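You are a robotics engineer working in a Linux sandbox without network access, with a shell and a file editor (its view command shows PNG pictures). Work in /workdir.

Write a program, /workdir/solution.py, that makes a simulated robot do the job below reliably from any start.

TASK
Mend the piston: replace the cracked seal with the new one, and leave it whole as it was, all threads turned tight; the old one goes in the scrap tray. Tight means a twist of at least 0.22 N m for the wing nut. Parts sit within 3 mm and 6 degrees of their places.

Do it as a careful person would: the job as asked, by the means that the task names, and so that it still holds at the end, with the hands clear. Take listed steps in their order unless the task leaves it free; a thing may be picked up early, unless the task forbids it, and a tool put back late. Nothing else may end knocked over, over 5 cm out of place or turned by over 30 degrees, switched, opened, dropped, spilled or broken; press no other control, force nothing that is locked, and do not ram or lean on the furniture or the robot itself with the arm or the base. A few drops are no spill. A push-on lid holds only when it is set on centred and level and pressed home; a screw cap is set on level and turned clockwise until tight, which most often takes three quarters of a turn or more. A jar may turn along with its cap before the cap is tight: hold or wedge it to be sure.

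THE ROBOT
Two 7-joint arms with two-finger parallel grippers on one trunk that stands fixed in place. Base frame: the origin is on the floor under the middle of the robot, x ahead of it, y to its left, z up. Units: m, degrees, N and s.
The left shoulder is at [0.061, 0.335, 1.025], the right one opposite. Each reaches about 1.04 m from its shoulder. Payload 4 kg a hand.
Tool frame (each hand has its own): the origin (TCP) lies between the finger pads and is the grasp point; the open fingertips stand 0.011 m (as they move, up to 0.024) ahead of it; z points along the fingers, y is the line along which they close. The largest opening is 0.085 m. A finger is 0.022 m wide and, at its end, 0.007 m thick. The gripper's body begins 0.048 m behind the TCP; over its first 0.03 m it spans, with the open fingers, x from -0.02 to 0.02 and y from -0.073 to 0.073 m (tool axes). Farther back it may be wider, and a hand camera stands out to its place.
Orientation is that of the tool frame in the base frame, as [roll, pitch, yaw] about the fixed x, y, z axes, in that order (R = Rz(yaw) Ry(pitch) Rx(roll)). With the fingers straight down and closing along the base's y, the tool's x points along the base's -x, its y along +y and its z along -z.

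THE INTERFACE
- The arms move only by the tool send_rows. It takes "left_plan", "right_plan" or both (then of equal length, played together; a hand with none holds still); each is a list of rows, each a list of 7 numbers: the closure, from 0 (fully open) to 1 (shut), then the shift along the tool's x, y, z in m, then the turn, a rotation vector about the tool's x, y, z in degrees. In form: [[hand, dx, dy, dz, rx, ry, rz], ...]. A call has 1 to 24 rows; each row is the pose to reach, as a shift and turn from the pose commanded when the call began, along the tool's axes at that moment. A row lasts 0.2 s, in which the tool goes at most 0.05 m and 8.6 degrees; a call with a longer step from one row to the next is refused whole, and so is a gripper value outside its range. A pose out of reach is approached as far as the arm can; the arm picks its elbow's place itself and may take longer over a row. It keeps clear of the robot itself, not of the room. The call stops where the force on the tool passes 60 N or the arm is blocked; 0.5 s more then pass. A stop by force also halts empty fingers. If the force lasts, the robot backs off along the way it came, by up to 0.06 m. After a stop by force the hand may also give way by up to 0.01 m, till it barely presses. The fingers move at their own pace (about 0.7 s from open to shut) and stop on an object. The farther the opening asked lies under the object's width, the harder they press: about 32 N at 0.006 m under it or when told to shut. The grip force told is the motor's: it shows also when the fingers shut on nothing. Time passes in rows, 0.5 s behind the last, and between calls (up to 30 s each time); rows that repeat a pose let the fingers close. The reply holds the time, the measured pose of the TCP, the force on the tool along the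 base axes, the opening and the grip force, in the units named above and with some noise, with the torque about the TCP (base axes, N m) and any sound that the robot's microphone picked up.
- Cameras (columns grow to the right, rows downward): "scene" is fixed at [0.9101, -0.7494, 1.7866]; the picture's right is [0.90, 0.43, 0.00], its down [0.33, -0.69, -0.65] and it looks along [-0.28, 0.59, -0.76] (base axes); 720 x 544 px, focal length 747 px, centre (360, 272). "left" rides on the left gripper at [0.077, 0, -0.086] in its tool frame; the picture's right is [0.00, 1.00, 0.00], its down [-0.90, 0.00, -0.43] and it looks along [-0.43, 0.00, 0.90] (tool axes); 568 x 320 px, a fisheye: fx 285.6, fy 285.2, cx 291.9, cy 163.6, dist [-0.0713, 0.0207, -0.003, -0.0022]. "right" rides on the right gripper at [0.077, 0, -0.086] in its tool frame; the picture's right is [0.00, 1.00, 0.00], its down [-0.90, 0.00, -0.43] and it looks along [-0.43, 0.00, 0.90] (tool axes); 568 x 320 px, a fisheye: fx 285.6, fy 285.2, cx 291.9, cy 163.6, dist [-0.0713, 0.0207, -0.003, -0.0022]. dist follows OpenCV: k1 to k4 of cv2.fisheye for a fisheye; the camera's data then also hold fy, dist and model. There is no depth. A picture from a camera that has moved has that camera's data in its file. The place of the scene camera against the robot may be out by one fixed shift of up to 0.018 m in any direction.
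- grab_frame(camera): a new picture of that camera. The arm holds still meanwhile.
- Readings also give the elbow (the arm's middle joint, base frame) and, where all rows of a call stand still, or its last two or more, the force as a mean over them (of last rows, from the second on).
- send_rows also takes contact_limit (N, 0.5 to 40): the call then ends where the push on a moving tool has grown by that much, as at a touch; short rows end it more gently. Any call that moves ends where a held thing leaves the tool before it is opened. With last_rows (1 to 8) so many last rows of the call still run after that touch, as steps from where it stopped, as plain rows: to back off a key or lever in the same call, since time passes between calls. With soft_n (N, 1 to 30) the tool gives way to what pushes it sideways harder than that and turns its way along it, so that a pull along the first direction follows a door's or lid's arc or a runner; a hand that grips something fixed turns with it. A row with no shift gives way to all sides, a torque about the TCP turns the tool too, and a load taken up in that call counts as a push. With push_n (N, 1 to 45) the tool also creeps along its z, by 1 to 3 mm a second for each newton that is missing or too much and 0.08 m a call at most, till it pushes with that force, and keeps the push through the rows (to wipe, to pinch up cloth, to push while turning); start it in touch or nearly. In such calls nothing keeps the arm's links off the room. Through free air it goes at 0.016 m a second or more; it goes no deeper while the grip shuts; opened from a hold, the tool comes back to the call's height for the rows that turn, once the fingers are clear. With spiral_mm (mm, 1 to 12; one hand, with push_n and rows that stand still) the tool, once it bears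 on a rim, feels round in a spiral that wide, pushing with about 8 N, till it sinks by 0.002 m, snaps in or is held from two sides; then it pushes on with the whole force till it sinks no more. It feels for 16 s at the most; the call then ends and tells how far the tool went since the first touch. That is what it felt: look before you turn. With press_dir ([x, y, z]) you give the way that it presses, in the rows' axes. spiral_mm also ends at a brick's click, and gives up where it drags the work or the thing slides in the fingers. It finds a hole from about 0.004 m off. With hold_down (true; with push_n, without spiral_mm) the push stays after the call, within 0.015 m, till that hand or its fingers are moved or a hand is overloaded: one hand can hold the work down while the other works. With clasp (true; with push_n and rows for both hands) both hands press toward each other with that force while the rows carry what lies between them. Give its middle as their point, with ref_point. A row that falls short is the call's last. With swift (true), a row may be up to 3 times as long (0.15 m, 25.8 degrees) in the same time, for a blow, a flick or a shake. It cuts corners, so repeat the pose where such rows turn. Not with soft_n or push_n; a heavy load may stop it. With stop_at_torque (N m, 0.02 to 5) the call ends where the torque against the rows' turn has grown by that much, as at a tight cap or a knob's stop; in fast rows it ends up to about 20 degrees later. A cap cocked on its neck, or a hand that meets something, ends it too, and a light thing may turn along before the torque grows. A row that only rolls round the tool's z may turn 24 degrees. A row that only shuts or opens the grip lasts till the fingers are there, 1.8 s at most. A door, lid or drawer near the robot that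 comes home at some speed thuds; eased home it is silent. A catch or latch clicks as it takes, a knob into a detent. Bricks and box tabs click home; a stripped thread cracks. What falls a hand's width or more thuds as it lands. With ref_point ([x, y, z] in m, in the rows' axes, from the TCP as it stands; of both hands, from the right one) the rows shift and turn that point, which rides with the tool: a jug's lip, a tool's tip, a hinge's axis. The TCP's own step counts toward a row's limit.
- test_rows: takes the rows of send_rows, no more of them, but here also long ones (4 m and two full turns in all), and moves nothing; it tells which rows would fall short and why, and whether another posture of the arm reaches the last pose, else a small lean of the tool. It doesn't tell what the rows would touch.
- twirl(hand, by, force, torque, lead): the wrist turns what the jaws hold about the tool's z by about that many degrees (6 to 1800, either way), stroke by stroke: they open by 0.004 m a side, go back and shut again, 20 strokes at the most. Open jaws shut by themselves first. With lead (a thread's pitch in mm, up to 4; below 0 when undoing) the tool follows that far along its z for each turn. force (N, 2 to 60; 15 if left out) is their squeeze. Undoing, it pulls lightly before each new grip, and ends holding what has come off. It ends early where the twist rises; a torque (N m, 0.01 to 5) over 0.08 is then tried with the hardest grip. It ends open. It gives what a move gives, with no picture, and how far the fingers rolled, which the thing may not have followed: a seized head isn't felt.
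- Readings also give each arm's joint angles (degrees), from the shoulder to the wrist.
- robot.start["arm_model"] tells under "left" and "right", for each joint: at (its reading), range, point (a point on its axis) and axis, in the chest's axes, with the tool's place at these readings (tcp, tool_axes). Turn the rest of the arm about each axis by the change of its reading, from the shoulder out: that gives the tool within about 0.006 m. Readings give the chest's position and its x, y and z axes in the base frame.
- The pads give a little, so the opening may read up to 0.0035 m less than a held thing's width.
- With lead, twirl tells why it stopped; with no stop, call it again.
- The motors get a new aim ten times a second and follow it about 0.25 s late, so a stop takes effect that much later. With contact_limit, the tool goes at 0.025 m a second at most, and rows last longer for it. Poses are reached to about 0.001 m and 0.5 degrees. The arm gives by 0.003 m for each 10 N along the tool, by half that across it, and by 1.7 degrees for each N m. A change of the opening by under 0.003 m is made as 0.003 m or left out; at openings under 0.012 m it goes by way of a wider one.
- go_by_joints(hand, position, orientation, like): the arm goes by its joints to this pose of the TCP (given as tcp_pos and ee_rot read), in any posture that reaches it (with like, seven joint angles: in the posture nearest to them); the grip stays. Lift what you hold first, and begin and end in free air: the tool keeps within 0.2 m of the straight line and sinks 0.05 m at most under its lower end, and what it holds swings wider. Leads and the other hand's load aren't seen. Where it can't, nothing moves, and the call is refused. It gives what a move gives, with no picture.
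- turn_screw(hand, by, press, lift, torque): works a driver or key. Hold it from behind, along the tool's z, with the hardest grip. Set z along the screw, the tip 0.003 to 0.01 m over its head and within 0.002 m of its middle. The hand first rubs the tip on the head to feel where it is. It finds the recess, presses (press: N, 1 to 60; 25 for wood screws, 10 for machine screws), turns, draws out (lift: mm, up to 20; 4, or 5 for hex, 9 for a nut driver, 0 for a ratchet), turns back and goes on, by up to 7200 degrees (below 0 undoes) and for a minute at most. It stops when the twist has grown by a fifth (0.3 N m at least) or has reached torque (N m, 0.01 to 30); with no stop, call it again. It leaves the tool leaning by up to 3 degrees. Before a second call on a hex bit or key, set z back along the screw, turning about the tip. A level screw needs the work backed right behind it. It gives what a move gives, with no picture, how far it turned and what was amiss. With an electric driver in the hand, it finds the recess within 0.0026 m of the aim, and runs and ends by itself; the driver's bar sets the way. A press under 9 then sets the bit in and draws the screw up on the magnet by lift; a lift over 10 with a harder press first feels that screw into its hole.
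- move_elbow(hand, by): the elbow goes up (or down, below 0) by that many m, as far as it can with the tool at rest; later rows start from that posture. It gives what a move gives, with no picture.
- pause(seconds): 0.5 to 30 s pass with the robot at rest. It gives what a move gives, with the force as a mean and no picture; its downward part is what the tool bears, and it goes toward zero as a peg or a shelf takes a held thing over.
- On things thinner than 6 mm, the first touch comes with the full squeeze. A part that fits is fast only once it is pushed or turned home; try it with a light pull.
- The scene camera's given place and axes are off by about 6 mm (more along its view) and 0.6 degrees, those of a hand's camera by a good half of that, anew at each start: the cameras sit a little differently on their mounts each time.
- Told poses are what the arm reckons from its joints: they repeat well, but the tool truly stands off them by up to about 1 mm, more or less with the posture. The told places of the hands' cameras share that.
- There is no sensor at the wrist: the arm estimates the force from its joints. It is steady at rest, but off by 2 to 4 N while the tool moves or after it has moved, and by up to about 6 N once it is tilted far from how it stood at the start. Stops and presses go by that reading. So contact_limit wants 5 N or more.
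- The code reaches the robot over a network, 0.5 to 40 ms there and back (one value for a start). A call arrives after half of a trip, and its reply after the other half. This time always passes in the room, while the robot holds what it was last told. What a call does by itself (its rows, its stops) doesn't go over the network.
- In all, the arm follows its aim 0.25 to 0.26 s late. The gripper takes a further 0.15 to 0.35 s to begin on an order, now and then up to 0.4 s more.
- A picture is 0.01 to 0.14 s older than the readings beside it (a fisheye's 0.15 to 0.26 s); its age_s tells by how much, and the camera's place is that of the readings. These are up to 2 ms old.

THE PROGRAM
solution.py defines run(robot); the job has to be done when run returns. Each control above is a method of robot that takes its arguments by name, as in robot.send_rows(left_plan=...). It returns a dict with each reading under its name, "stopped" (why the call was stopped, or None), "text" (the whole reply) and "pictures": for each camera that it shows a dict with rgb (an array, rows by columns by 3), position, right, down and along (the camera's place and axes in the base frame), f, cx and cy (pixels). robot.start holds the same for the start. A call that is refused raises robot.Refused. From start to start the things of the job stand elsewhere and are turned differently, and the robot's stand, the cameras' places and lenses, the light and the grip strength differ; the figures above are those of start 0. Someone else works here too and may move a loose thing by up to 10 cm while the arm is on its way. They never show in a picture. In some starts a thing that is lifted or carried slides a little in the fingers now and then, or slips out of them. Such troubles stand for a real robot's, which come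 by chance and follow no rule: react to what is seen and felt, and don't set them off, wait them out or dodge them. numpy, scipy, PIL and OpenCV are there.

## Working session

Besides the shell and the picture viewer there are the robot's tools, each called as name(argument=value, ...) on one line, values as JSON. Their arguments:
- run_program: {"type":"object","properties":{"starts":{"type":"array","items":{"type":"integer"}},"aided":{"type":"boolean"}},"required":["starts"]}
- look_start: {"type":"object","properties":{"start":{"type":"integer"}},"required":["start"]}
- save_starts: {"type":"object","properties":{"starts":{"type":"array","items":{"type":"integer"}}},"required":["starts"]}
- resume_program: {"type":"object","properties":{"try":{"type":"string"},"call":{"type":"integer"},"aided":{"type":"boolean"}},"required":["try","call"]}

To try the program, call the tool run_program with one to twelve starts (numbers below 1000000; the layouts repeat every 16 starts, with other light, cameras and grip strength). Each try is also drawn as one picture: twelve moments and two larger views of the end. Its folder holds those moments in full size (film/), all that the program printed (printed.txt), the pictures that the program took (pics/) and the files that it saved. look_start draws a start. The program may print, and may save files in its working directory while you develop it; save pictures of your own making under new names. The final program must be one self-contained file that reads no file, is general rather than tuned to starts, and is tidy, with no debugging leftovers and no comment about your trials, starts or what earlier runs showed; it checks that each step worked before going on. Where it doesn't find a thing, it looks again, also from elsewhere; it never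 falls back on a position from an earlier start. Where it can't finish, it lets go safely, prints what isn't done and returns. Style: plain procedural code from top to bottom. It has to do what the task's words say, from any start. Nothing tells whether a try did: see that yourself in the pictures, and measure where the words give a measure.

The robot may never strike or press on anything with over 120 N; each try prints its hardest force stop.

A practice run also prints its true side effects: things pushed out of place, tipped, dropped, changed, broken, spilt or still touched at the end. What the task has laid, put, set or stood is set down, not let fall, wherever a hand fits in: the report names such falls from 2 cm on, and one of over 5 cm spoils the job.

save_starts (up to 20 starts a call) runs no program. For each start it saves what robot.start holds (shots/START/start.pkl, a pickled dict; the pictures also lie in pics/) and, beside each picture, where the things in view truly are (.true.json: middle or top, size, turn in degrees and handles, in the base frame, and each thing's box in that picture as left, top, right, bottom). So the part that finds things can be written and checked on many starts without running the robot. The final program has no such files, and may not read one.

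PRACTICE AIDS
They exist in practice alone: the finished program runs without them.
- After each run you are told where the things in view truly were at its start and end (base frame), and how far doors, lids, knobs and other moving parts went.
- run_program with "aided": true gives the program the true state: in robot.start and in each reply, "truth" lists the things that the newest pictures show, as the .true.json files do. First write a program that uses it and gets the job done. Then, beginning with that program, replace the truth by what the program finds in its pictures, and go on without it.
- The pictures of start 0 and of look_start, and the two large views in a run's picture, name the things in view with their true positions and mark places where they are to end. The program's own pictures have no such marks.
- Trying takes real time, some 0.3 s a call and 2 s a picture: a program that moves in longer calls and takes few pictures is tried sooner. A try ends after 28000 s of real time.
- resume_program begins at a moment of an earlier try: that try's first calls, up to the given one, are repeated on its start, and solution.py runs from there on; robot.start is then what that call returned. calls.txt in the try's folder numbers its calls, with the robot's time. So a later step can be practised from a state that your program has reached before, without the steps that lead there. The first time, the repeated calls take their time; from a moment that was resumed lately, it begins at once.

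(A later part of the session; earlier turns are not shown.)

run_program(starts=[37,42,44,41], aided=true)

```text
start 37: the program ran to its end; ended at 632 s after 332 calls; force stops 0; side effects: none; picture: runs/017_start37/film.png
truly, at the start (base frame, m): new seal middle [0.886, -0.248, 0.729], turned -75.0 degrees; backing plate middle [0.712, -0.11, 0.825], turned -43.0 degrees; spacer sleeve middle [0.712, -0.11, 0.835], turned -43.0 degrees; wing nut middle [0.712, -0.11, 0.852], turned -43.0 degrees; cracked seal middle [0.712, -0.11, 0.811], turned -43.0 degrees; scrap top [0.538, 0.011, 0.724], turned -43.0 degrees; scrap tray middle [0.538, 0.011, 0.731], turned -43.0 degrees; piston body middle [0.712, -0.11, 0.791], turned -43.0 degrees; piston leaflet middle [0.784, 0.063, 0.853], turned -36.0 degrees
truly, at the end (base frame, m): new seal middle [0.712, -0.11, 0.811], turned -74.0 degrees; backing plate middle [0.712, -0.11, 0.824], turned -54.0 degrees; spacer sleeve middle [0.712, -0.11, 0.835], turned -50.0 degrees; wing nut middle [0.712, -0.11, 0.852], turned -41.0 degrees; cracked seal middle [0.537, 0.015, 0.733], turned -28.0 degrees; scrap top [0.538, 0.011, 0.724], turned -43.0 degrees; piston body middle [0.712, -0.11, 0.791], turned -45.0 degrees; scrap tray middle [0.538, 0.011, 0.731], turned -43.0 degrees
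Mishap: the fingers did not get hold of the backing plate.
The piston has its new seal, and the cracked one lies in the scrap tray.
calls 332 clock 632.3 real 985

start 42: the program ran to its end; ended at 531 s after 283 calls; force stops 0; side effects: none; picture: runs/017_start42/film.png
truly, at the start (base frame, m): new seal middle [0.741, -0.189, 0.729], turned -144.0 degrees; backing plate middle [0.677, -0.075, 0.825], turned -43.0 degrees; spacer sleeve middle [0.677, -0.075, 0.835], turned -43.0 degrees; wing nut middle [0.677, -0.075, 0.852], turned -43.0 degrees; cracked seal middle [0.677, -0.075, 0.811], turned -43.0 degrees; scrap top [0.503, 0.047, 0.724], turned -43.0 degrees; scrap tray middle [0.503, 0.047, 0.731], turned -43.0 degrees; piston body middle [0.677, -0.075, 0.791], turned -43.0 degrees
truly, at the end (base frame, m): new seal middle [0.678, -0.075, 0.811], turned -150.0 degrees; backing plate middle [0.676, -0.075, 0.824], turned -66.0 degrees; spacer sleeve middle [0.677, -0.075, 0.835], turned -51.0 degrees; wing nut middle [0.677, -0.075, 0.852], turned 138.0 degrees; cracked seal middle [0.505, 0.048, 0.733], turned -27.0 degrees; scrap top [0.503, 0.047, 0.724], turned -43.0 degrees; piston body middle [0.677, -0.075, 0.791], turned -45.0 degrees
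The piston has its new seal, and the cracked one lies in the scrap tray.
calls 283 clock 531.0 real 848

start 44: the program ran to its end; ended at 600 s after 334 calls; force stops 0; side effects: none; picture: runs/017_start44/film.png
truly, at the start (base frame, m): new seal middle [0.694, -0.273, 0.729], turned 88.0 degrees; backing plate middle [0.677, -0.075, 0.825], turned -43.0 degrees; spacer sleeve middle [0.677, -0.075, 0.835], turned -43.0 degrees; wing nut middle [0.677, -0.075, 0.852], turned -43.0 degrees; cracked seal middle [0.677, -0.075, 0.811], turned -43.0 degrees; scrap top [0.503, 0.046, 0.724], turned -43.0 degrees; scrap tray middle [0.503, 0.046, 0.731], turned -43.0 degrees; piston body middle [0.677, -0.075, 0.791], turned -43.0 degrees
truly, at the end (base frame, m): new seal middle [0.677, -0.075, 0.811], turned 84.0 degrees; backing plate middle [0.676, -0.075, 0.824], turned -66.0 degrees; spacer sleeve middle [0.677, -0.075, 0.835], turned -51.0 degrees; wing nut middle [0.677, -0.075, 0.852], turned -45.0 degrees; cracked seal middle [0.505, 0.048, 0.733], turned -29.0 degrees; scrap top [0.503, 0.046, 0.724], turned -43.0 degrees; piston body middle [0.677, -0.075, 0.791], turned -45.0 degrees
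Mishap: the wing nut has slipped out of the fingers.
The piston has its new seal, and the cracked one lies in the scrap tray.
calls 334 clock 600.2 real 978

start 41: the program ran to its end; ended at 623 s after 340 calls; force stops 0; side effects: none; picture: runs/017_start41/film.png
truly, at the start (base frame, m): new seal middle [0.768, -0.324, 0.729], turned 156.0 degrees; backing plate middle [0.712, -0.11, 0.825], turned -43.0 degrees; spacer sleeve middle [0.712, -0.11, 0.835], turned -43.0 degrees; wing nut middle [0.712, -0.11, 0.852], turned -43.0 degrees; cracked seal middle [0.712, -0.11, 0.811], turned -43.0 degrees; scrap top [0.538, 0.011, 0.724], turned -43.0 degrees; scrap tray middle [0.538, 0.011, 0.731], turned -43.0 degrees
truly, at the end (base frame, m): new seal middle [0.712, -0.111, 0.811], turned 150.0 degrees; backing plate middle [0.712, -0.11, 0.824], turned -52.0 degrees; spacer sleeve middle [0.711, -0.11, 0.835], turned -52.0 degrees; wing nut middle [0.712, -0.11, 0.852], turned -42.0 degrees; cracked seal middle [0.538, 0.015, 0.733], turned -25.0 degrees; scrap top [0.538, 0.011, 0.724], turned -43.0 degrees; piston body middle [0.712, -0.11, 0.791], turned -45.0 degrees; scrap tray middle [0.538, 0.011, 0.731], turned -43.0 degrees
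Mishap: the wing nut has slipped out of the fingers.
The piston has its new seal, and the cracked one lies in the scrap tray.
calls 340 clock 622.9 real 938
```

```bash
cd /workdir; ls; ls runs | tail -20; cat w/lg.sh w/tr.sh; cat dev/mk.sh; wc -l dev/*.py
```

```text
__pycache__
dev
pics
runs
shots
solution.py
start0
w
015_start0
015_start17
015_start27
015_start30
016_start34
016_start35
016_start36
016_start37
016_start38
016_start39
016_start40
016_start41
016_start42
016_start44
016_start45
016_start47
017_start37
017_start41
017_start42
017_start44
#!/bin/bash
sed -e "s/right joints allow a turn about the tool's z of: \[[^]]*\]//" -e "s/{'contact_limit': 6}/CL/" -e 's/ send / /' -e 's/(right hand): the//' -e 's/; the commanded.*//' -e 's/, /,/g' /workdir/runs/$1/log.txt
#!/bin/bash
# compact view around each PRINT
/workdir/w/lg.sh $1 | grep -v paus | sed -e 's/ Mz .* j7 [-0-9.]*//' | awk -v B=${2:-7} '{L[NR]=$0} /PRINT (Try|Not)/{for(i=NR-B;i<=NR;i++) if(i>last) print L[i]; last=NR; f=1; print "--"} f&&/find/{if(NR>last){print L[NR]; n++; if(n>=2){f=0;n=0}}}' | cut -c1-165
#!/bin/bash
cd /workdir/dev
if [ "$1" = final ]; then cat p[0-9].py > ../solution.py; else cat p[0-9].py wrap.py $1 > ../solution.py; fi
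python3 -m pyflakes ../solution.py 2>/dev/null; python3 -m py_compile ../solution.py && wc -l ../solution.py
    5 dev/ed.py
   55 dev/edge.py
   26 dev/geo.py
   54 dev/joint.py
   21 dev/ld.py
   63 dev/lib0.py
   13 dev/mont.py
  318 dev/p1.py
  183 dev/p2.py
  199 dev/p3.py
  490 dev/p4.py
   19 dev/vis0.py
   83 dev/wrap.py
 1529 total
```

```bash
cd /workdir/dev; cat p1.py
```

```text
"""Replace the cracked seal of a well pump piston, working with the right hand.

The hand camera is calibrated on the finger pads, and every part is found by fitting its
edges in the pictures. The wing nut, the sleeve and the backing plate are set aside on
bare table, the seals are exchanged, and the stack is built up again and tightened.
A part that has been moved or has slipped away is looked for, stood up and taken again.
Units are m, degrees and N. A part's place is the middle of its foot.
"""
from collections import namedtuple
from types import SimpleNamespace

import cv2
import numpy as np
from scipy.optimize import least_squares
from scipy.spatial import cKDTree
from scipy.spatial.transform import Rotation

UP = np.array([0.0, 0.0, 1.0])
Pose = namedtuple("Pose", "place axes score", defaults=(np.eye(3), 0.0))

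# ---------------------------------------------------------------- the hand

FULL_OPENING = 0.0853
SHOULDER = np.array([0.061, -0.335, 1.025])
CAMERA_PLACE = np.array([0.0772, 0.0, -0.086])
CAMERA_AXES = np.array([[0, 1, 0], [-0.9021, 0, -0.4315], [-0.4315, 0, 0.9021]]).T
STATIONS = ((0.53, 1.06, 10), (0.5, 1.04, -8))  # x, z and lean of the sweeps over the table
LEANS = (0, -8, 8, -16, 16, -24, 24, -32, -40, -48)


def fingertip(opening):
    """How far the pads' ends stand ahead of the TCP: they swing forward as they shut."""
    return np.sqrt(0.0571 ** 2 - (0.0375 - (FULL_OPENING - opening) / 2) ** 2) - 0.032


def turn(axis, degrees):
    return Rotation.from_euler(axis, degrees, degrees=True).as_matrix()


def heading(vector):
    return np.degrees(np.arctan2(vector[1], vector[0]))


def tilt_of(vector):
    return np.degrees(np.arccos(np.clip(vector[2], -1, 1)))


def tool_axes(yaw, lean=0.0):
    """Fingers down, camera towards the robot at yaw 0; a lean lowers the camera's side."""
    return turn("z", yaw) @ turn("y", -lean) @ np.diag([-1.0, 1.0, -1.0])


# ---------------------------------------------------------------- the parts
# A shape lists points on edges, each with the edge's direction and the normals of the
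# two faces that meet there.

def circle(radius, height, count):
    angle = (np.arange(count) + 0.5) * 2 * np.pi / count
    return np.stack([radius * np.cos(angle), radius * np.sin(angle), 0 * angle + height], 1)


def ring(radius, height, count, face=1, wall=1):
    """The edge between a level face that looks up (1) or down (-1) and a round wall."""
    out = circle(1, 0, count)
    return np.stack([circle(radius, height, count), np.cross(UP, out),
                     np.tile(face * UP, (count, 1)), wall * out], 1)


def line(start, end, count, one_face, other_face):
    start, end = np.array(start, float), np.array(end, float)
    along = (end - start) / np.linalg.norm(end - start)
    return np.array([(start + (end - start) * (k + 0.5) / count, along, one_face, other_face)
                     for k in range(count)], float)


def washer(top, bottom, bore, height, count):
    return np.concatenate([ring(top, height, count), ring(bore, height, count // 2, wall=0),
                           ring(bottom, 0, count // 2, face=-1), ring(bore, 0, count // 3, face=-1, wall=0)])


def rectangle(x, y, height):
    ends = np.array([(x, y, height), (-x, y, height), (-x, -y, height), (x, -y, height)])
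    return np.concatenate([line(ends[k - 1], ends[k], 10, UP, UP) for k in range(4)])


def wing_nut():
    ear = [(0.0092, 0.0049), (0.016, 0.0084), (0.0204, 0.0174), (0.018, 0.0227), (0.0114, 0.0213),
           (0.0075, 0.013)]
    half = 0.0023
    edges = [washer(0.0071, 0.0088, 0.0042, 0.0128, 24)]
    for end in (-1, 1):
        outline = np.array([(end * r, 0, z) for r, z in ear])
        rims = np.cross((0, end, 0), np.diff(outline, axis=0))
        for k, rim in enumerate(rims):
            for side in np.array([(0, -1, 0), (0, 1, 0)]):
                edges.append(line(outline[k] + half * side, outline[k + 1] + half * side, 2, side, rim))
            if k > 0:
                edges.append(line(outline[k] - half * side, outline[k] + half * side, 1, rims[k - 1], rim))
    return np.concatenate(edges)


def warmth(rgb):
    return (rgb[..., 0] - rgb[..., 2]) / (rgb.sum(-1) + 30)


def redness(rgb):
    return (rgb[..., 0] - 2 * rgb[..., 1] + rgb[..., 2]) / (rgb.sum(-1) + 30)


def is_red(rgb):
    return redness(rgb) > 0.06


def is_tan(rgb):
    return (warmth(rgb) > 0.08) & (redness(rgb) < 0.05)


def is_brass(rgb):
    return (warmth(rgb) > 0.15) & (redness(rgb) < -0.02)


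def is_steel(rgb):
    return warmth(rgb) < 0.1


def is_dark(rgb):
    return (rgb.mean(-1) < 0.7 * np.percentile(rgb.mean(-1), 75)) & (warmth(rgb) < 0.2)


def make_part(name, width, radius, height, seat, shape, colour, face):
    """width: between the pads; seat: its foot over the seal's; face: a ring of its colour."""
    return SimpleNamespace(name=name, width=width, radius=radius, height=height, seat=seat,
                           shape=shape, colour=colour, face=circle(*face, 8))


SEAL_SHAPE = washer(0.0273, 0.0293, 0.0102, 0.018, 48)
OLD_SEAL = make_part("cracked seal", 0.0585, 0.0295, 0.018, 0.0, SEAL_SHAPE, is_dark, (0.019, 0.018))
NEW_SEAL = make_part("new seal", 0.0585, 0.0295, 0.018, 0.0, SEAL_SHAPE, is_tan, (0.019, 0.018))
PLATE = make_part("backing plate", 0.048, 0.024, 0.0093, 0.018, washer(0.0239, 0.0239, 0.0049, 0.0093, 48),
                  is_brass, (0.018, 0.0093))
SLEEVE = make_part("spacer sleeve", 0.024, 0.012, 0.012, 0.0273, washer(0.0118, 0.0118, 0.005, 0.012, 36),
                   is_steel, (0.0085, 0.012))
NUT = make_part("wing nut", 0.0165, 0.021, 0.023, 0.0393, wing_nut(), is_brass, (0.0056, 0.0128))
PARTS = NEW_SEAL, OLD_SEAL, PLATE, SLEEVE, NUT

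PISTON_SHAPE = np.concatenate([ring(0.0239, SLEEVE.seat, 40), ring(0.0295, 0, 32, face=-1)])
BLOCK_SHAPE = rectangle(0.041, 0.031, -0.037)
STACK_HEIGHT = 0.082     # of the seal's foot over the table
STUD_TOP = 0.054         # over the seal's foot
PITCH, THREAD = 0.00125, 0.008
ODD_TURN = 101           # from taking the thread to tight, the nut turns this far beyond six turns
WING_LAG = 26            # the hand leads the nut by this much when its pads bear on the wings
TIGHT, FIRM = 0.4, 0.85  # N m; the reading is rough, so the least lies well over the 0.22 asked
TRAY_SIDE, TRAY_RIM, TRAY_FLOOR = 0.12, 0.022, 0.004


# ---------------------------------------------------------------- pictures

def project(view, points):
    local = (points - view.place) @ view.axes
    radius = np.hypot(local[..., 0], local[..., 1]) + 1e-9
    angle = np.minimum(np.arctan2(radius, local[..., 2]), 1.4)
    scale = angle * np.polyval(view.lens, angle * angle) / radius
    return local[..., :2] * scale[..., None] * view.focal + view.middle


def rays(view, pixels):
    flat = (pixels - view.middle) / view.focal
    bent = np.linalg.norm(flat, axis=-1, keepdims=True) + 1e-9
    angle = bent
    for _ in range(8):
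        angle = bent / np.polyval(view.lens, angle * angle)
    return np.concatenate([flat / bent * np.sin(angle), np.cos(angle)], -1) @ view.axes.T


def sample(image, pixels):
    flat = np.asarray(pixels, np.float32).reshape(-1, 2)
    grid = np.concatenate([flat, np.zeros((-len(flat) % 512, 2), np.float32)]).reshape(-1, 512, 2)
    values = cv2.remap(image, grid, None, cv2.INTER_LINEAR).reshape(grid.size // 2, -1)
    return values[:len(flat)].reshape(pixels.shape[:-1] + image.shape[2:])


def corners(xs, ys, zs):
    return np.array([(x, y, z) for x in xs for y in ys for z in zs])


def blank_out(view, points):
    """Mark what lies behind the hull of these points as hidden."""
    hull = cv2.convexHull(project(view, points).round().astype(np.int32))
    cv2.fillConvexPoly(view.clear, hull, 0.0)


def make_view(picture, tcp, axes, opening, mount):
    """A picture with its camera's pose, its colour gradients and a mask of the hand and of glare."""
    rgb = picture["rgb"].astype(np.float32)
    smooth = cv2.GaussianBlur(rgb, (0, 0), 1.0)
    view = SimpleNamespace(
        rgb=rgb, smooth=smooth, tcp=tcp, tool=axes, opening=opening,
        slope_x=cv2.Sobel(smooth, -1, 1, 0) / 8, slope_y=cv2.Sobel(smooth, -1, 0, 1) / 8,
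        focal=np.array([picture["f"], picture["fy"]]),
        middle=np.array([picture["cx"], picture["cy"]]),
        lens=np.r_[np.array(picture["dist"])[::-1], 1.0],
        clear=np.float32(cv2.erode(smooth.min(-1), np.ones((7, 7))) < 240))
    mount_camera(view, mount)
    gap, tip = opening / 2, fingertip(opening) - 0.0023
    for side in (-1, 1):
        for box in (corners((-0.011, 0.012), (gap - 0.001, gap + 0.009), (tip + 0.001, tip - 0.04)),
                    corners((-0.008, 0.008), (gap + 0.004, gap + 0.017), (tip - 0.004, tip - 0.04)),
                    corners((-0.02, 0.02), (gap - 0.001, gap + 0.036), (tip - 0.036, tip - 0.07))):
            blank_out(view, tcp + box * (1, side, 1) @ axes.T)
    return view


def mount_camera(view, mount):
    """mount: the camera's shift and turn (radians) from its nominal pose on the hand."""
    view.place = view.tcp + view.tool @ (CAMERA_PLACE + mount[:3])
    view.axes = view.tool @ Rotation.from_rotvec(mount[3:]).as_matrix() @ CAMERA_AXES


# ---------------------------------------------------------------- fitting edges

def edge_pixels(view, shape, places, axes):
    """Pixels and normals of a shape's edge points, and which of them face the camera."""
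    points = places[..., None, :] + shape[:, 0] @ axes.T
    pixels = project(view, points)
    along = project(view, points + 1e-4 * shape[:, 1] @ axes.T) - pixels
    normals = along[..., ::-1] * (1, -1) / (np.linalg.norm(along, axis=-1, keepdims=True) + 1e-9)
    sight = (view.place - points)[..., None, :]
    return pixels, normals, ((sight * (shape[:, 2:] @ axes.T)).sum(-1) > 0).any(-1)


def edge_score(views, shape, places, axes):
    """For each place, how well the pictures show the shape's edges there: 0 to 1."""
    scores = []
    for chunk in np.array_split(places, 1 + len(places) // 4000):
        total = seen = facing = 0
        for view in views:
            pixels, normals, faces = edge_pixels(view, shape, chunk, axes)
            nx, ny = normals[..., :1].astype(np.float32), normals[..., 1:].astype(np.float32)
            gx, gy = sample(view.slope_x, pixels), sample(view.slope_y, pixels)
            across, along = np.abs(gx * nx + gy * ny).sum(-1), np.abs(gx * ny - gy * nx).sum(-1)
            weight = faces * sample(view.clear, pixels)
            total = total + (weight * (across - along) / (across + along + 10)).sum(-1)
            seen, facing = seen + weight.sum(-1), facing + faces.sum(-1)
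        scores.append(total / np.maximum(seen, 0.5 * facing))
    return np.concatenate(scores)


def nearest_edges(image, pixels, normals, reach):
    """The sharpest edge within reach of each pixel along its normal, and a weight for it."""
    steps = np.arange(-reach - 1, reach + 1.01, 0.25)
    across = pixels[:, None] + normals[:, None] * steps[:, None]
    along = normals[:, None, ::-1] * (1, -1)
    profile = sum(sample(image, across + k * along) for k in (-1, 0, 1)) / 3
    slope = np.linalg.norm(profile[:, 6:] - profile[:, :-6], axis=2) / 1.5
    before, here, after, steps = slope[:, :-2], slope[:, 1:-1], slope[:, 2:], steps[4:-4]
    merit = ((here >= before) & (here > after)) * np.sqrt(here) * np.exp(-0.5 * (steps / reach) ** 2)
    best = np.arange(len(pixels)), merit.argmax(1)
    bend = np.minimum(before[best] - 2 * here[best] + after[best], -1e-6)
    offset = steps[best[1]] + 0.25 * np.clip(0.5 * (before[best] - after[best]) / bend, -1, 1)
    return pixels + normals * offset[:, None], np.minimum(here[best] / 15, 1) * (merit[best] > 0)


def refine(views, shape, place, axes, slack, frame=np.eye(3)):
    """Fit a pose to the edges. slack: the doubt along and about the frame's axes."""
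    def pose(x):
        shift, rotation = (x * slack).reshape(2, 3) @ frame.T
        return place + shift, Rotation.from_rotvec(rotation, degrees=True).as_matrix() @ axes

    def misfit(x):
        at, turned = pose(x)
        return np.concatenate([x * 0.5] + [
            ((project(view, at + shape[:, 0] @ turned.T) - edges) * normals).sum(1) * weight
            for view, edges, normals, weight in found])

    x = np.zeros(6)
    for reach in (3, 2, 1.5):
        found = []
        for view in views:
            pixels, normals, faces = edge_pixels(view, shape, *pose(x))
            edges, weight = nearest_edges(view.rgb, pixels, normals, reach)
            found.append((view, edges, normals, weight * faces * sample(view.clear, pixels)))
        x = least_squares(misfit, x, loss="cauchy", f_scale=reach / 3).x
    place, axes = pose(x)
    return Pose(place, axes, edge_score(views, shape, place[None], axes)[0])


def grid(middle, spans, step):
    ticks = [np.arange(-round(span / step), round(span / step) + 1) * step for span in spans]
    return middle + np.stack(np.meshgrid(*ticks, indexing="ij"), -1).reshape(-1, 3)


def best_pose(views, shape, places, turns):
    scores = np.array([edge_score(views, shape, places, axes) for axes in turns])
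    i, j = np.unravel_index(scores.argmax(), scores.shape)
    return places[j], turns[i]


def calibrate_camera(views):
    """Find how the camera sits on the hand from the open pads in these views."""
    gap, tip, half, thick = 0.042, 0.00876, 0.00965, 0.00746
    pads = np.concatenate([
        line(np.add(a, (0, gap, tip)) * (1, side, 1), np.add(b, (0, gap, tip)) * (1, side, 1), n, UP, UP)
        for side in (-1, 1) for a, b, n in (
            ((half, 0.0005, 0), (half, thick - 0.0005, 0), 10),
            ((half - 0.001, 0, 0), (0.001 - half, 0, 0), 10),
            ((-half, 0, -0.002), (-half, 0, -0.034), 14),
            ((half, thick, -0.0005), (half, thick, -0.0065), 5))])
    picture = dict(rgb=np.mean([view.rgb for view in views], 0), f=views[0].focal[0],
                   fy=views[0].focal[1], cx=views[0].middle[0], cy=views[0].middle[1],
                   dist=views[0].lens[3::-1])
    view = make_view(picture, np.zeros(3), np.eye(3), FULL_OPENING, np.zeros(6))
    view.clear[:] = 1
    pads[:, 2] = view.place - pads[:, 0]
    shift, _ = best_pose([view], pads, grid(np.zeros(3), (0.013, 0.011, 0.014), 0.0008), [np.eye(3)])
    pads[:, 0] -= view.place
    at, turned, score = refine([view], pads, view.place + shift, np.eye(3), (0.004,) * 3 + (0.15,) * 3)
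    return np.r_[turned.T @ (view.place - at), Rotation.from_matrix(turned.T).as_rotvec()], score
```

```bash
cd /workdir/dev; cat p2.py
```

```text
# ---------------------------------------------------------------- finding things

def at_height(place, height):
    return np.array([place[0], place[1], height])


def distance(places, place):
    """Measured on the level."""
    return np.linalg.norm((places - place)[..., :2], axis=-1)


def on_level(view, pixels, height):
    directions = rays(view, pixels)
    return view.place + directions * (height - view.place[2]) / np.minimum(directions[..., 2:], -0.01)


def share(views, points, colour):
    """In what share of the views that show them these points have the colour; 0.5 if unseen."""
    total = seen = 0
    for view in views:
        pixels = project(view, points)
        clear = sample(view.clear, pixels)
        total = total + clear * (sample(np.float32(colour(view.smooth)), pixels) - 0.5)
        seen = seen + clear
    return 0.5 + total / np.maximum(seen, 0.4 * len(views))


def find_piston(views):
    """The foot of the seal: a brass disc over a dark band over a block of wood."""
    places = grid(np.array([0.7, -0.1, 0.8]), (0.3, 0.4, 0.15), 0.006)
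    places = places[share(views, places + SLEEVE.seat * UP,
                          lambda rgb: cv2.blur(np.float32(is_brass(rgb)), (25, 25)) > 0.3) > 0.75]
    if len(places) == 0:
        return None
    front = circle(0.028, 0, 12)
    front = front[front @ (views[len(views) // 2].place - places.mean(0)) > 0]
    merit = (share(views, places[:, None] + PLATE.face + PLATE.seat * UP, is_brass).mean(1)
             * share(views, places[:, None] + front + 0.009 * UP, is_dark).mean(1)
             * share(views, places[:, None] + front - 0.05 * UP, is_tan).mean(1))
    best = np.argsort(-merit)[:100]
    places = places[best[merit[best] >= 0.6 * merit.max()], None] + grid(np.zeros(3), (0.004,) * 3, 0.002)
    return fit_piston(views, places.reshape(-1, 3)) if merit.max() > 0.3 else None


def fit_piston(views, places):
    rough = best_pose(views, PISTON_SHAPE, places, [np.eye(3)])
    pose = refine(views, PISTON_SHAPE, *rough, (0.003,) * 3 + (0,) * 3)
    return pose.place if pose.score > 0.25 else None


def square(side, height):
    ticks = np.linspace(-0.35, 0.35, 5)[:, None] * (side, 0, 0) + (0, side / 2, height)
    return np.concatenate([ticks @ turn("z", yaw).T for yaw in range(0, 360, 90)])


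def find_tray(views, middle, span):
    """The pose of a square that is red just inside its rim and not red just outside."""
    def merit(places, yaw):
        inside, outside = [
            share(views, places[:, None] + square(TRAY_SIDE + edge, TRAY_RIM) @ turn("z", yaw).T, is_red)
            for edge in (-0.008, 0.012)]
        return (inside - outside).mean(1)

    places, yaws = grid(middle, (span, span, 0), 0.008), np.arange(0, 90, 10)
    places = places[share(views, places[:, None] + square(0.07, TRAY_RIM), is_red).mean(1) > 0.55]
    if len(places) == 0:
        return None
    for _ in range(2):
        merits = np.array([merit(places, yaw) for yaw in yaws])
        i, j = np.unravel_index(merits.argmax(), merits.shape)
        pose = Pose(places[j], turn("z", yaws[i]))
        places, yaws = grid(places[j], (0.008, 0.008, 0), 0.002), yaws[i] + np.arange(-6, 7, 2)
    return pose if merits.max() > 0.45 else None


def find_part(views, part, places, turns, slack, frame=np.eye(3)):
    """The pose among these at which a part's colour and edges fit best, if they do fit."""
    places = places[share(views, places[:, None] + part.face @ turns[len(turns) // 2].T,
                          part.colour).mean(1) > 0.6]
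    if len(places) == 0:
        return None
    pose = refine(views, part.shape, *best_pose(views, part.shape, places, turns), slack, frame)
    return pose if pose.score > (0.18 if part is NUT else 0.25) else None


def find_standing(views, part, places):
    turns = [turn("z", yaw) for yaw in range(0, 180, 9 if part is NUT else 180)]
    pose = find_part(views, part, places, turns, (0.003, 0.003, 0.0002, 0, 0, 10 * (part is NUT)))
    level = places[0, 2]
    if pose and abs(pose.place[2] - level) < 0.006:
        return pose._replace(place=at_height(pose.place, level))
    return None


def find_fallen(views, part, spot, span):
    """The pose of a part that lies in any way with its middle within span of this spot."""
    middle = part.height / 2 * UP
    shape = part.shape - np.array([middle, 0 * UP, 0 * UP, 0 * UP])
    places = grid(spot, (span, span, max(span, 0.01)), max(span / 8, 0.002))
    rests = [("x", 0), ("x", 116), ("x", 97), ("y", 49), ("x", 180)] if part is NUT else [
        ("x", tilt) for tilt in (0, 90, 15, 30, 50, 70)]
    best = Pose(spot)
    for axis, tilt in rests:
        turns = [turn("z", yaw) @ turn(axis, tilt) for yaw in range(0, 360, 12 if tilt or part is NUT else 360)]
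        place, axes, score = refine(views, shape, *best_pose(views, shape[::2], places, turns),
                                    (0.002,) * 3 + (5,) * 3)
        place = place - axes @ middle
        if score > best.score and share(views, place + part.face @ axes.T, part.colour).mean() > 0.6:
            best = Pose(place, axes, score)
    if tilt_of(best.axes[:, 2]) < 7:
        best = best._replace(axes=turn("z", heading(best.axes[:, 0])))
    return best if best.score > 0.28 else None


def new_spots(views, first_views, places, radius):
    """Up to three of these places at which the views show edges that the first ones did not."""
    total = seen = 0
    for pair in zip(views, first_views):
        now, before = [np.hypot(view.slope_x, view.slope_y).max(-1) for view in pair]
        view = pair[0]
        new = (now > 1.5 * cv2.dilate(before, np.ones((5, 5))) + 4) * view.clear
        pixels = project(view, places)
        clear = sample(view.clear, pixels)
        total, seen = total + clear * sample(cv2.GaussianBlur(new, (0, 0), 600 * radius), pixels), seen + clear
    merit, spots = total / np.maximum(seen, 3), []
    while len(spots) < 3 and merit.max() > 0.06:
        spots.append(places[merit.argmax()])
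        merit[distance(places, spots[-1]) < 0.07] = 0
    return spots


def standardised(patches):
    patches = patches - patches.mean(-1, keepdims=True)
    return patches / (np.linalg.norm(patches, axis=-1, keepdims=True) + 3)


def surface_points(views, table):
    """Textured points that neighbouring views agree on; the floor is marked at table height."""
    heights = np.r_[np.linspace(-0.05, table - 0.03, 30), np.arange(table - 0.02, table + 0.33, 0.004)]
    patch = grid(np.zeros(3), (4, 4, 0), 2)[:, :2]
    greys = [view.smooth.mean(-1) for view in views]
    points = []
    for k, view in enumerate(views):
        busy = cv2.blur(np.abs(view.slope_x).mean(-1), (5, 5)) * cv2.erode(view.clear, np.ones((11, 11)))
        pixels = np.argwhere(busy[::6, ::6].T > 3) * 6.0
        trials = np.stack([on_level(view, pixels, height) for height in heights], 1)
        own = standardised(sample(greys[k], pixels[:, None] + patch))
        total = seen = 0
        for j in set(range(len(views))) & {k - 2, k - 1, k + 1, k + 2}:
            there = project(views[j], trials)
            clear = sample(views[j].clear, there)
            other = standardised(sample(greys[j], there[:, :, None] + patch))
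            total, seen = total + clear * (own[:, None] * other).sum(-1), seen + clear
        match = total / np.maximum(seen, 2)
        best = match.argmax(1)
        rival = np.where(np.abs(np.arange(len(heights)) - best[:, None]) > 4, match, 0).max(1)
        sure = match.max(1) > np.maximum(0.85, rival + 0.1)
        points.append(on_level(view, pixels[sure], np.maximum(heights[best[sure], None], table)))
    points = np.concatenate(points)
    return points[cKDTree(points).query_ball_point(points, 0.015, return_length=True) > 3]


def board_points(points, table):
    """The whole face of the leaflet's stand: the plane through most of the high points."""
    high = points[points[:, 2] > table + 0.03]
    if len(high) < 30:
        return high
    triples = high[np.random.default_rng(0).integers(len(high), size=(200, 3))]
    normals = np.cross(triples[:, 1] - triples[:, 0], triples[:, 2] - triples[:, 0])
    near = (np.abs(((high[:, None] - triples[:, 0]) * normals).sum(-1))
            < 0.005 * np.linalg.norm(normals, axis=1))
    face = high[near[:, near.sum(0).argmax()]]
    middle = face.mean(0)
    normal = np.linalg.svd(face - middle, full_matrices=False)[2][2]
    across = np.cross(UP, normal) / np.hypot(*normal[:2])
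    rising = np.cross(normal, across) / max(np.hypot(*normal[:2]), 0.3)
    spread = (face - middle) @ across
    filled = [middle + side * across + (height - middle[2]) * rising
              for side in np.arange(spread.min() - 0.03, spread.max() + 0.04, 0.01)
              for height in np.arange(table, table + 0.28, 0.01)]
    return np.concatenate([high, filled])
```

```bash
cd /workdir/dev; cat p3.py
```

```text
# ---------------------------------------------------------------- moving

class Trouble(Exception):
    """A step did not work out."""


def note(job, reply):
    job.tcp = np.array(reply["right_tcp_pos"])
    job.axes = Rotation.from_euler("xyz", reply["right_ee_rot"], degrees=True).as_matrix()
    job.opening = reply["right_width"]
    job.twist = reply["right_moment"][2]
    job.stopped = reply["stopped"]


def row(opening, shift=(0, 0, 0), rotation=(0, 0, 0)):
    return [float(v) for v in (np.clip(1 - opening / FULL_OPENING, 0, 1), *shift, *rotation)]


def send(job, rows, **options):
    note(job, job.robot.send_rows(right_plan=rows, **options))
    job.asked = FULL_OPENING * (1 - rows[-1][0])
    if job.held and job.opening < job.held.width - 0.008:
        name, job.held = job.held.part.name, None
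        raise Trouble(f"the {name} has slipped out of the fingers")


def bearing(place):
    return heading(place - SHOULDER)


def yaw_of(tcp, axes):
    """The tool's yaw, counted within the one turn that the wrist has at this place."""
    lowest = bearing(tcp) - 342.5
    return (heading(axes[:, 1]) - 90 - lowest) % 360 + lowest


def angle_between(axes, other):
    return np.degrees(Rotation.from_matrix(axes.T @ other).magnitude())


def move(job, tcp, axes=None, opening=None, step=0.04, **options):
    """Go in a straight line. Returns whether the hand got there without a stop."""
    axes = job.axes if axes is None else axes
    opening = job.asked if opening is None else opening
    for _ in range(5):
        spin = yaw_of(tcp, axes) - yaw_of(job.tcp, job.axes)
        tilt = Rotation.from_matrix(job.axes.T @ turn("z", -spin) @ axes).as_rotvec()
        shift = job.axes.T @ (tcp - job.tcp)
        count = 1 + int(max(np.linalg.norm(shift) / step,
                            (abs(spin) + np.degrees(np.linalg.norm(tilt))) / 8))
        rows = []
        for done in np.arange(1, min(count, 21) + 1) / count:
            rotation = (Rotation.from_matrix(job.axes.T @ turn("z", done * spin) @ job.axes)
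                        * Rotation.from_rotvec(done * tilt))
            rows.append(row(opening, done * shift, rotation.as_rotvec(degrees=True)))
        send(job, rows, **options)
        if job.stopped:
            return False
        if count <= 21:
            break
    return np.linalg.norm(tcp - job.tcp) < 0.003 and angle_between(job.axes, axes) < 3


def go(job, tcp, axes=None, opening=None, step=0.03):
    """Move through free air; the arm may need a second go after it has pressed on something."""
    for _ in range(2):
        if move(job, tcp, axes, opening, step):
            return
        if job.stopped:
            break
    raise Trouble(f"the hand did not get to its place ({job.stopped or 'out of reach'})")


def rise(job):
    if job.tcp[2] < job.cruise - 0.002:
        go(job, at_height(job.tcp, job.cruise), step=0.02)


def hover(job, tcp, axes, opening=None):
    """Cross over the piston's top to above a pose."""
    rise(job)
    go(job, at_height(tcp, max(tcp[2], job.cruise)), axes, opening)


def approach(job, tcp, axes, opening=None):
    """Come to a pose from above, unless the hand is close to it."""
    if distance(tcp, job.tcp) > 0.015 or angle_between(job.axes, axes) > 20:
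        hover(job, tcp, axes, opening)
    go(job, tcp, axes, opening)


def lower(job, tcp, axes=None):
    """Go down gently. Returns whether the hand touched something on the way."""
    return not move(job, tcp, axes, step=0.004, contact_limit=6)


def go_home(job):
    """Bring the arm clear of the work and into its usual posture."""
    rise(job)
    note(job, job.robot.go_by_joints(hand="right", position=[0.53, -0.28, 1.06], orientation=[180, 0, 180],
                                     like=[-26, 26, -51, 80, 20, 83, 156]))


def look(job):
    note(job, job.robot.pause(seconds=0.5))
    picture = job.robot.grab_frame(camera="right")["pictures"]["right"]
    return make_view(picture, job.tcp, job.axes, job.opening, job.mount)


# ---------------------------------------------------------------- choosing poses

def hand_spheres(opening):
    """The hand as spheres (x, y, z, radius) in the tool frame; the first six are the fingers."""
    gap, tip = opening / 2, fingertip(opening)
    pairs = [(0, gap + 0.003, tip - 0.008, 0.011), (0, gap + 0.008, tip - 0.026, 0.015),
             (0, gap + 0.012, tip - 0.05, 0.022), (0, 0.05, -0.065, 0.026)]
    return np.array([(x, side * y, z, radius) for x, y, z, radius in pairs for side in (-1, 1)] + [
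        (0, 0, -0.075, 0.035), (0, 0, -0.12, 0.048), (0, 0, -0.17, 0.05), (0, 0, -0.23, 0.055),
        (0, 0, -0.3, 0.07), (0.082, 0, -0.098, 0.03), (0.05, 0, -0.125, 0.03), (-0.04, 0, -0.12, 0.03)])


def outlines(job, part):
    """Points round the piston's body with its stud, and round each part but this one."""
    body = ((0.012, -0.03), (0.025, -0.012), (0.025, 0), (0.004, 0.015), (0.004, 0.035), (0.004, STUD_TOP))
    rings = [job.piston + np.concatenate([circle(radius, height, 16) for radius, height in body])]
    for other in PARTS:
        pose = job.poses.get(other.name)
        if other is not part and pose:
            rings.append(pose.place + np.concatenate([circle(other.radius, z, 16) for z in (0, other.height)]))
    return rings


def obstacles(job, part, place):
    """Points on all that the hand must keep clear of while it handles this part here."""
    block = job.piston + BLOCK_SHAPE[:, 0] @ job.block_axes.T
    points = np.concatenate([job.board, block, block - 0.018 * UP, block - 0.036 * UP, *outlines(job, part),
                             job.tray.place + rectangle(TRAY_SIDE / 2, TRAY_SIDE / 2, TRAY_RIM)[:, 0]
                             @ job.tray.axes.T])
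    return points[(points[:, 2] > place[2] + 0.003) & (distance(points, place) > 0.008)]


def easiest(job, part, place, choices, width=None):
    """Of these (tcp, axes), the one in reach with the most room and the least lean and turn."""
    around = cKDTree(obstacles(job, part, place))
    spheres = hand_spheres((width or part.width) + 0.014)
    best, lowest = None, np.inf
    for tcp, axes in choices:
        yaw = yaw_of(tcp, axes)
        wrists = np.array([tcp, at_height(tcp, job.cruise)]) - 0.31 * axes[:, 2]
        if np.linalg.norm(wrists - SHOULDER, axis=1).max() > 0.722 or not -315 < yaw - bearing(tcp) < -5:
            continue
        middles = tcp + spheres[:, :3] @ axes.T
        room = min((around.query(middles)[0] - spheres[:, 3]).min(),
                   (middles[6:, 2] - spheres[6:, 3]).min() - job.table)
        cost = (-130 * min(room, 0.015) + tilt_of(-axes[:, 2]) / (10 if axes[2, 0] < 0 else 16)
                + abs(yaw - yaw_of(job.tcp, job.axes)) / 250)
        if room > 0 and cost < lowest:
            best, lowest = (tcp, axes), cost
    return best


def grip_pose(place, axes, width):
    """The tool pose with which the pads' lowest corner stands 1 mm over this place's level."""
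    slope = axes[2, 0]
    lead = np.clip(0.018 * slope, -0.006, 0.006)
    end = place + (0.001 + 0.011 * abs(slope) - lead * slope) * UP + lead * axes[:, 0]
    return end - fingertip(width) * axes[:, 2], axes


def plan_grip(job, part):
    """A grip on an upright part: across the nut's hub, or across any other's rim."""
    place, axes, _ = job.poses[part.name]
    first, step, over = (heading(axes[:, 0]), 180, 0.002) if part is NUT else (job.home_yaw, 15, 0)
    return easiest(job, part, place, [grip_pose(place + over * UP, tool_axes(first + yaw, lean), part.width)
                                      for yaw in range(0, 360, step) for lean in LEANS])


def carrying_pose(job, place, axes):
    """The tool pose near these axes that stands the held part upright with its foot at place."""
    axis = axes @ job.held.axes[:, 2]
    axes = Rotation.from_rotvec(np.cross(axis, UP)).as_matrix() @ axes
    return place - axes @ job.held.place, axes


def plan_release(job, place, yaws=range(0, 360, 15)):
    return easiest(job, job.held.part, place,
                   [carrying_pose(job, place, turn("z", yaw) @ job.axes) for yaw in yaws])


def free_places(job):
    """Bare places on the table near the piston, the best first."""
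    places = grid(at_height(job.piston, job.table), (0.2, 0.2, 0), 0.01)
    taken = np.concatenate([job.marks, obstacles(job, job.held.part, places[0])])
    room = cKDTree(taken[:, :2]).query(places[:, :2])[0]
    away = distance(places, job.piston)
    order = np.argsort(0.2 * away - np.minimum(room, 0.07))
    return [places[k] for k in order if room[k] > 0.04 and away[k] < 0.2]
```

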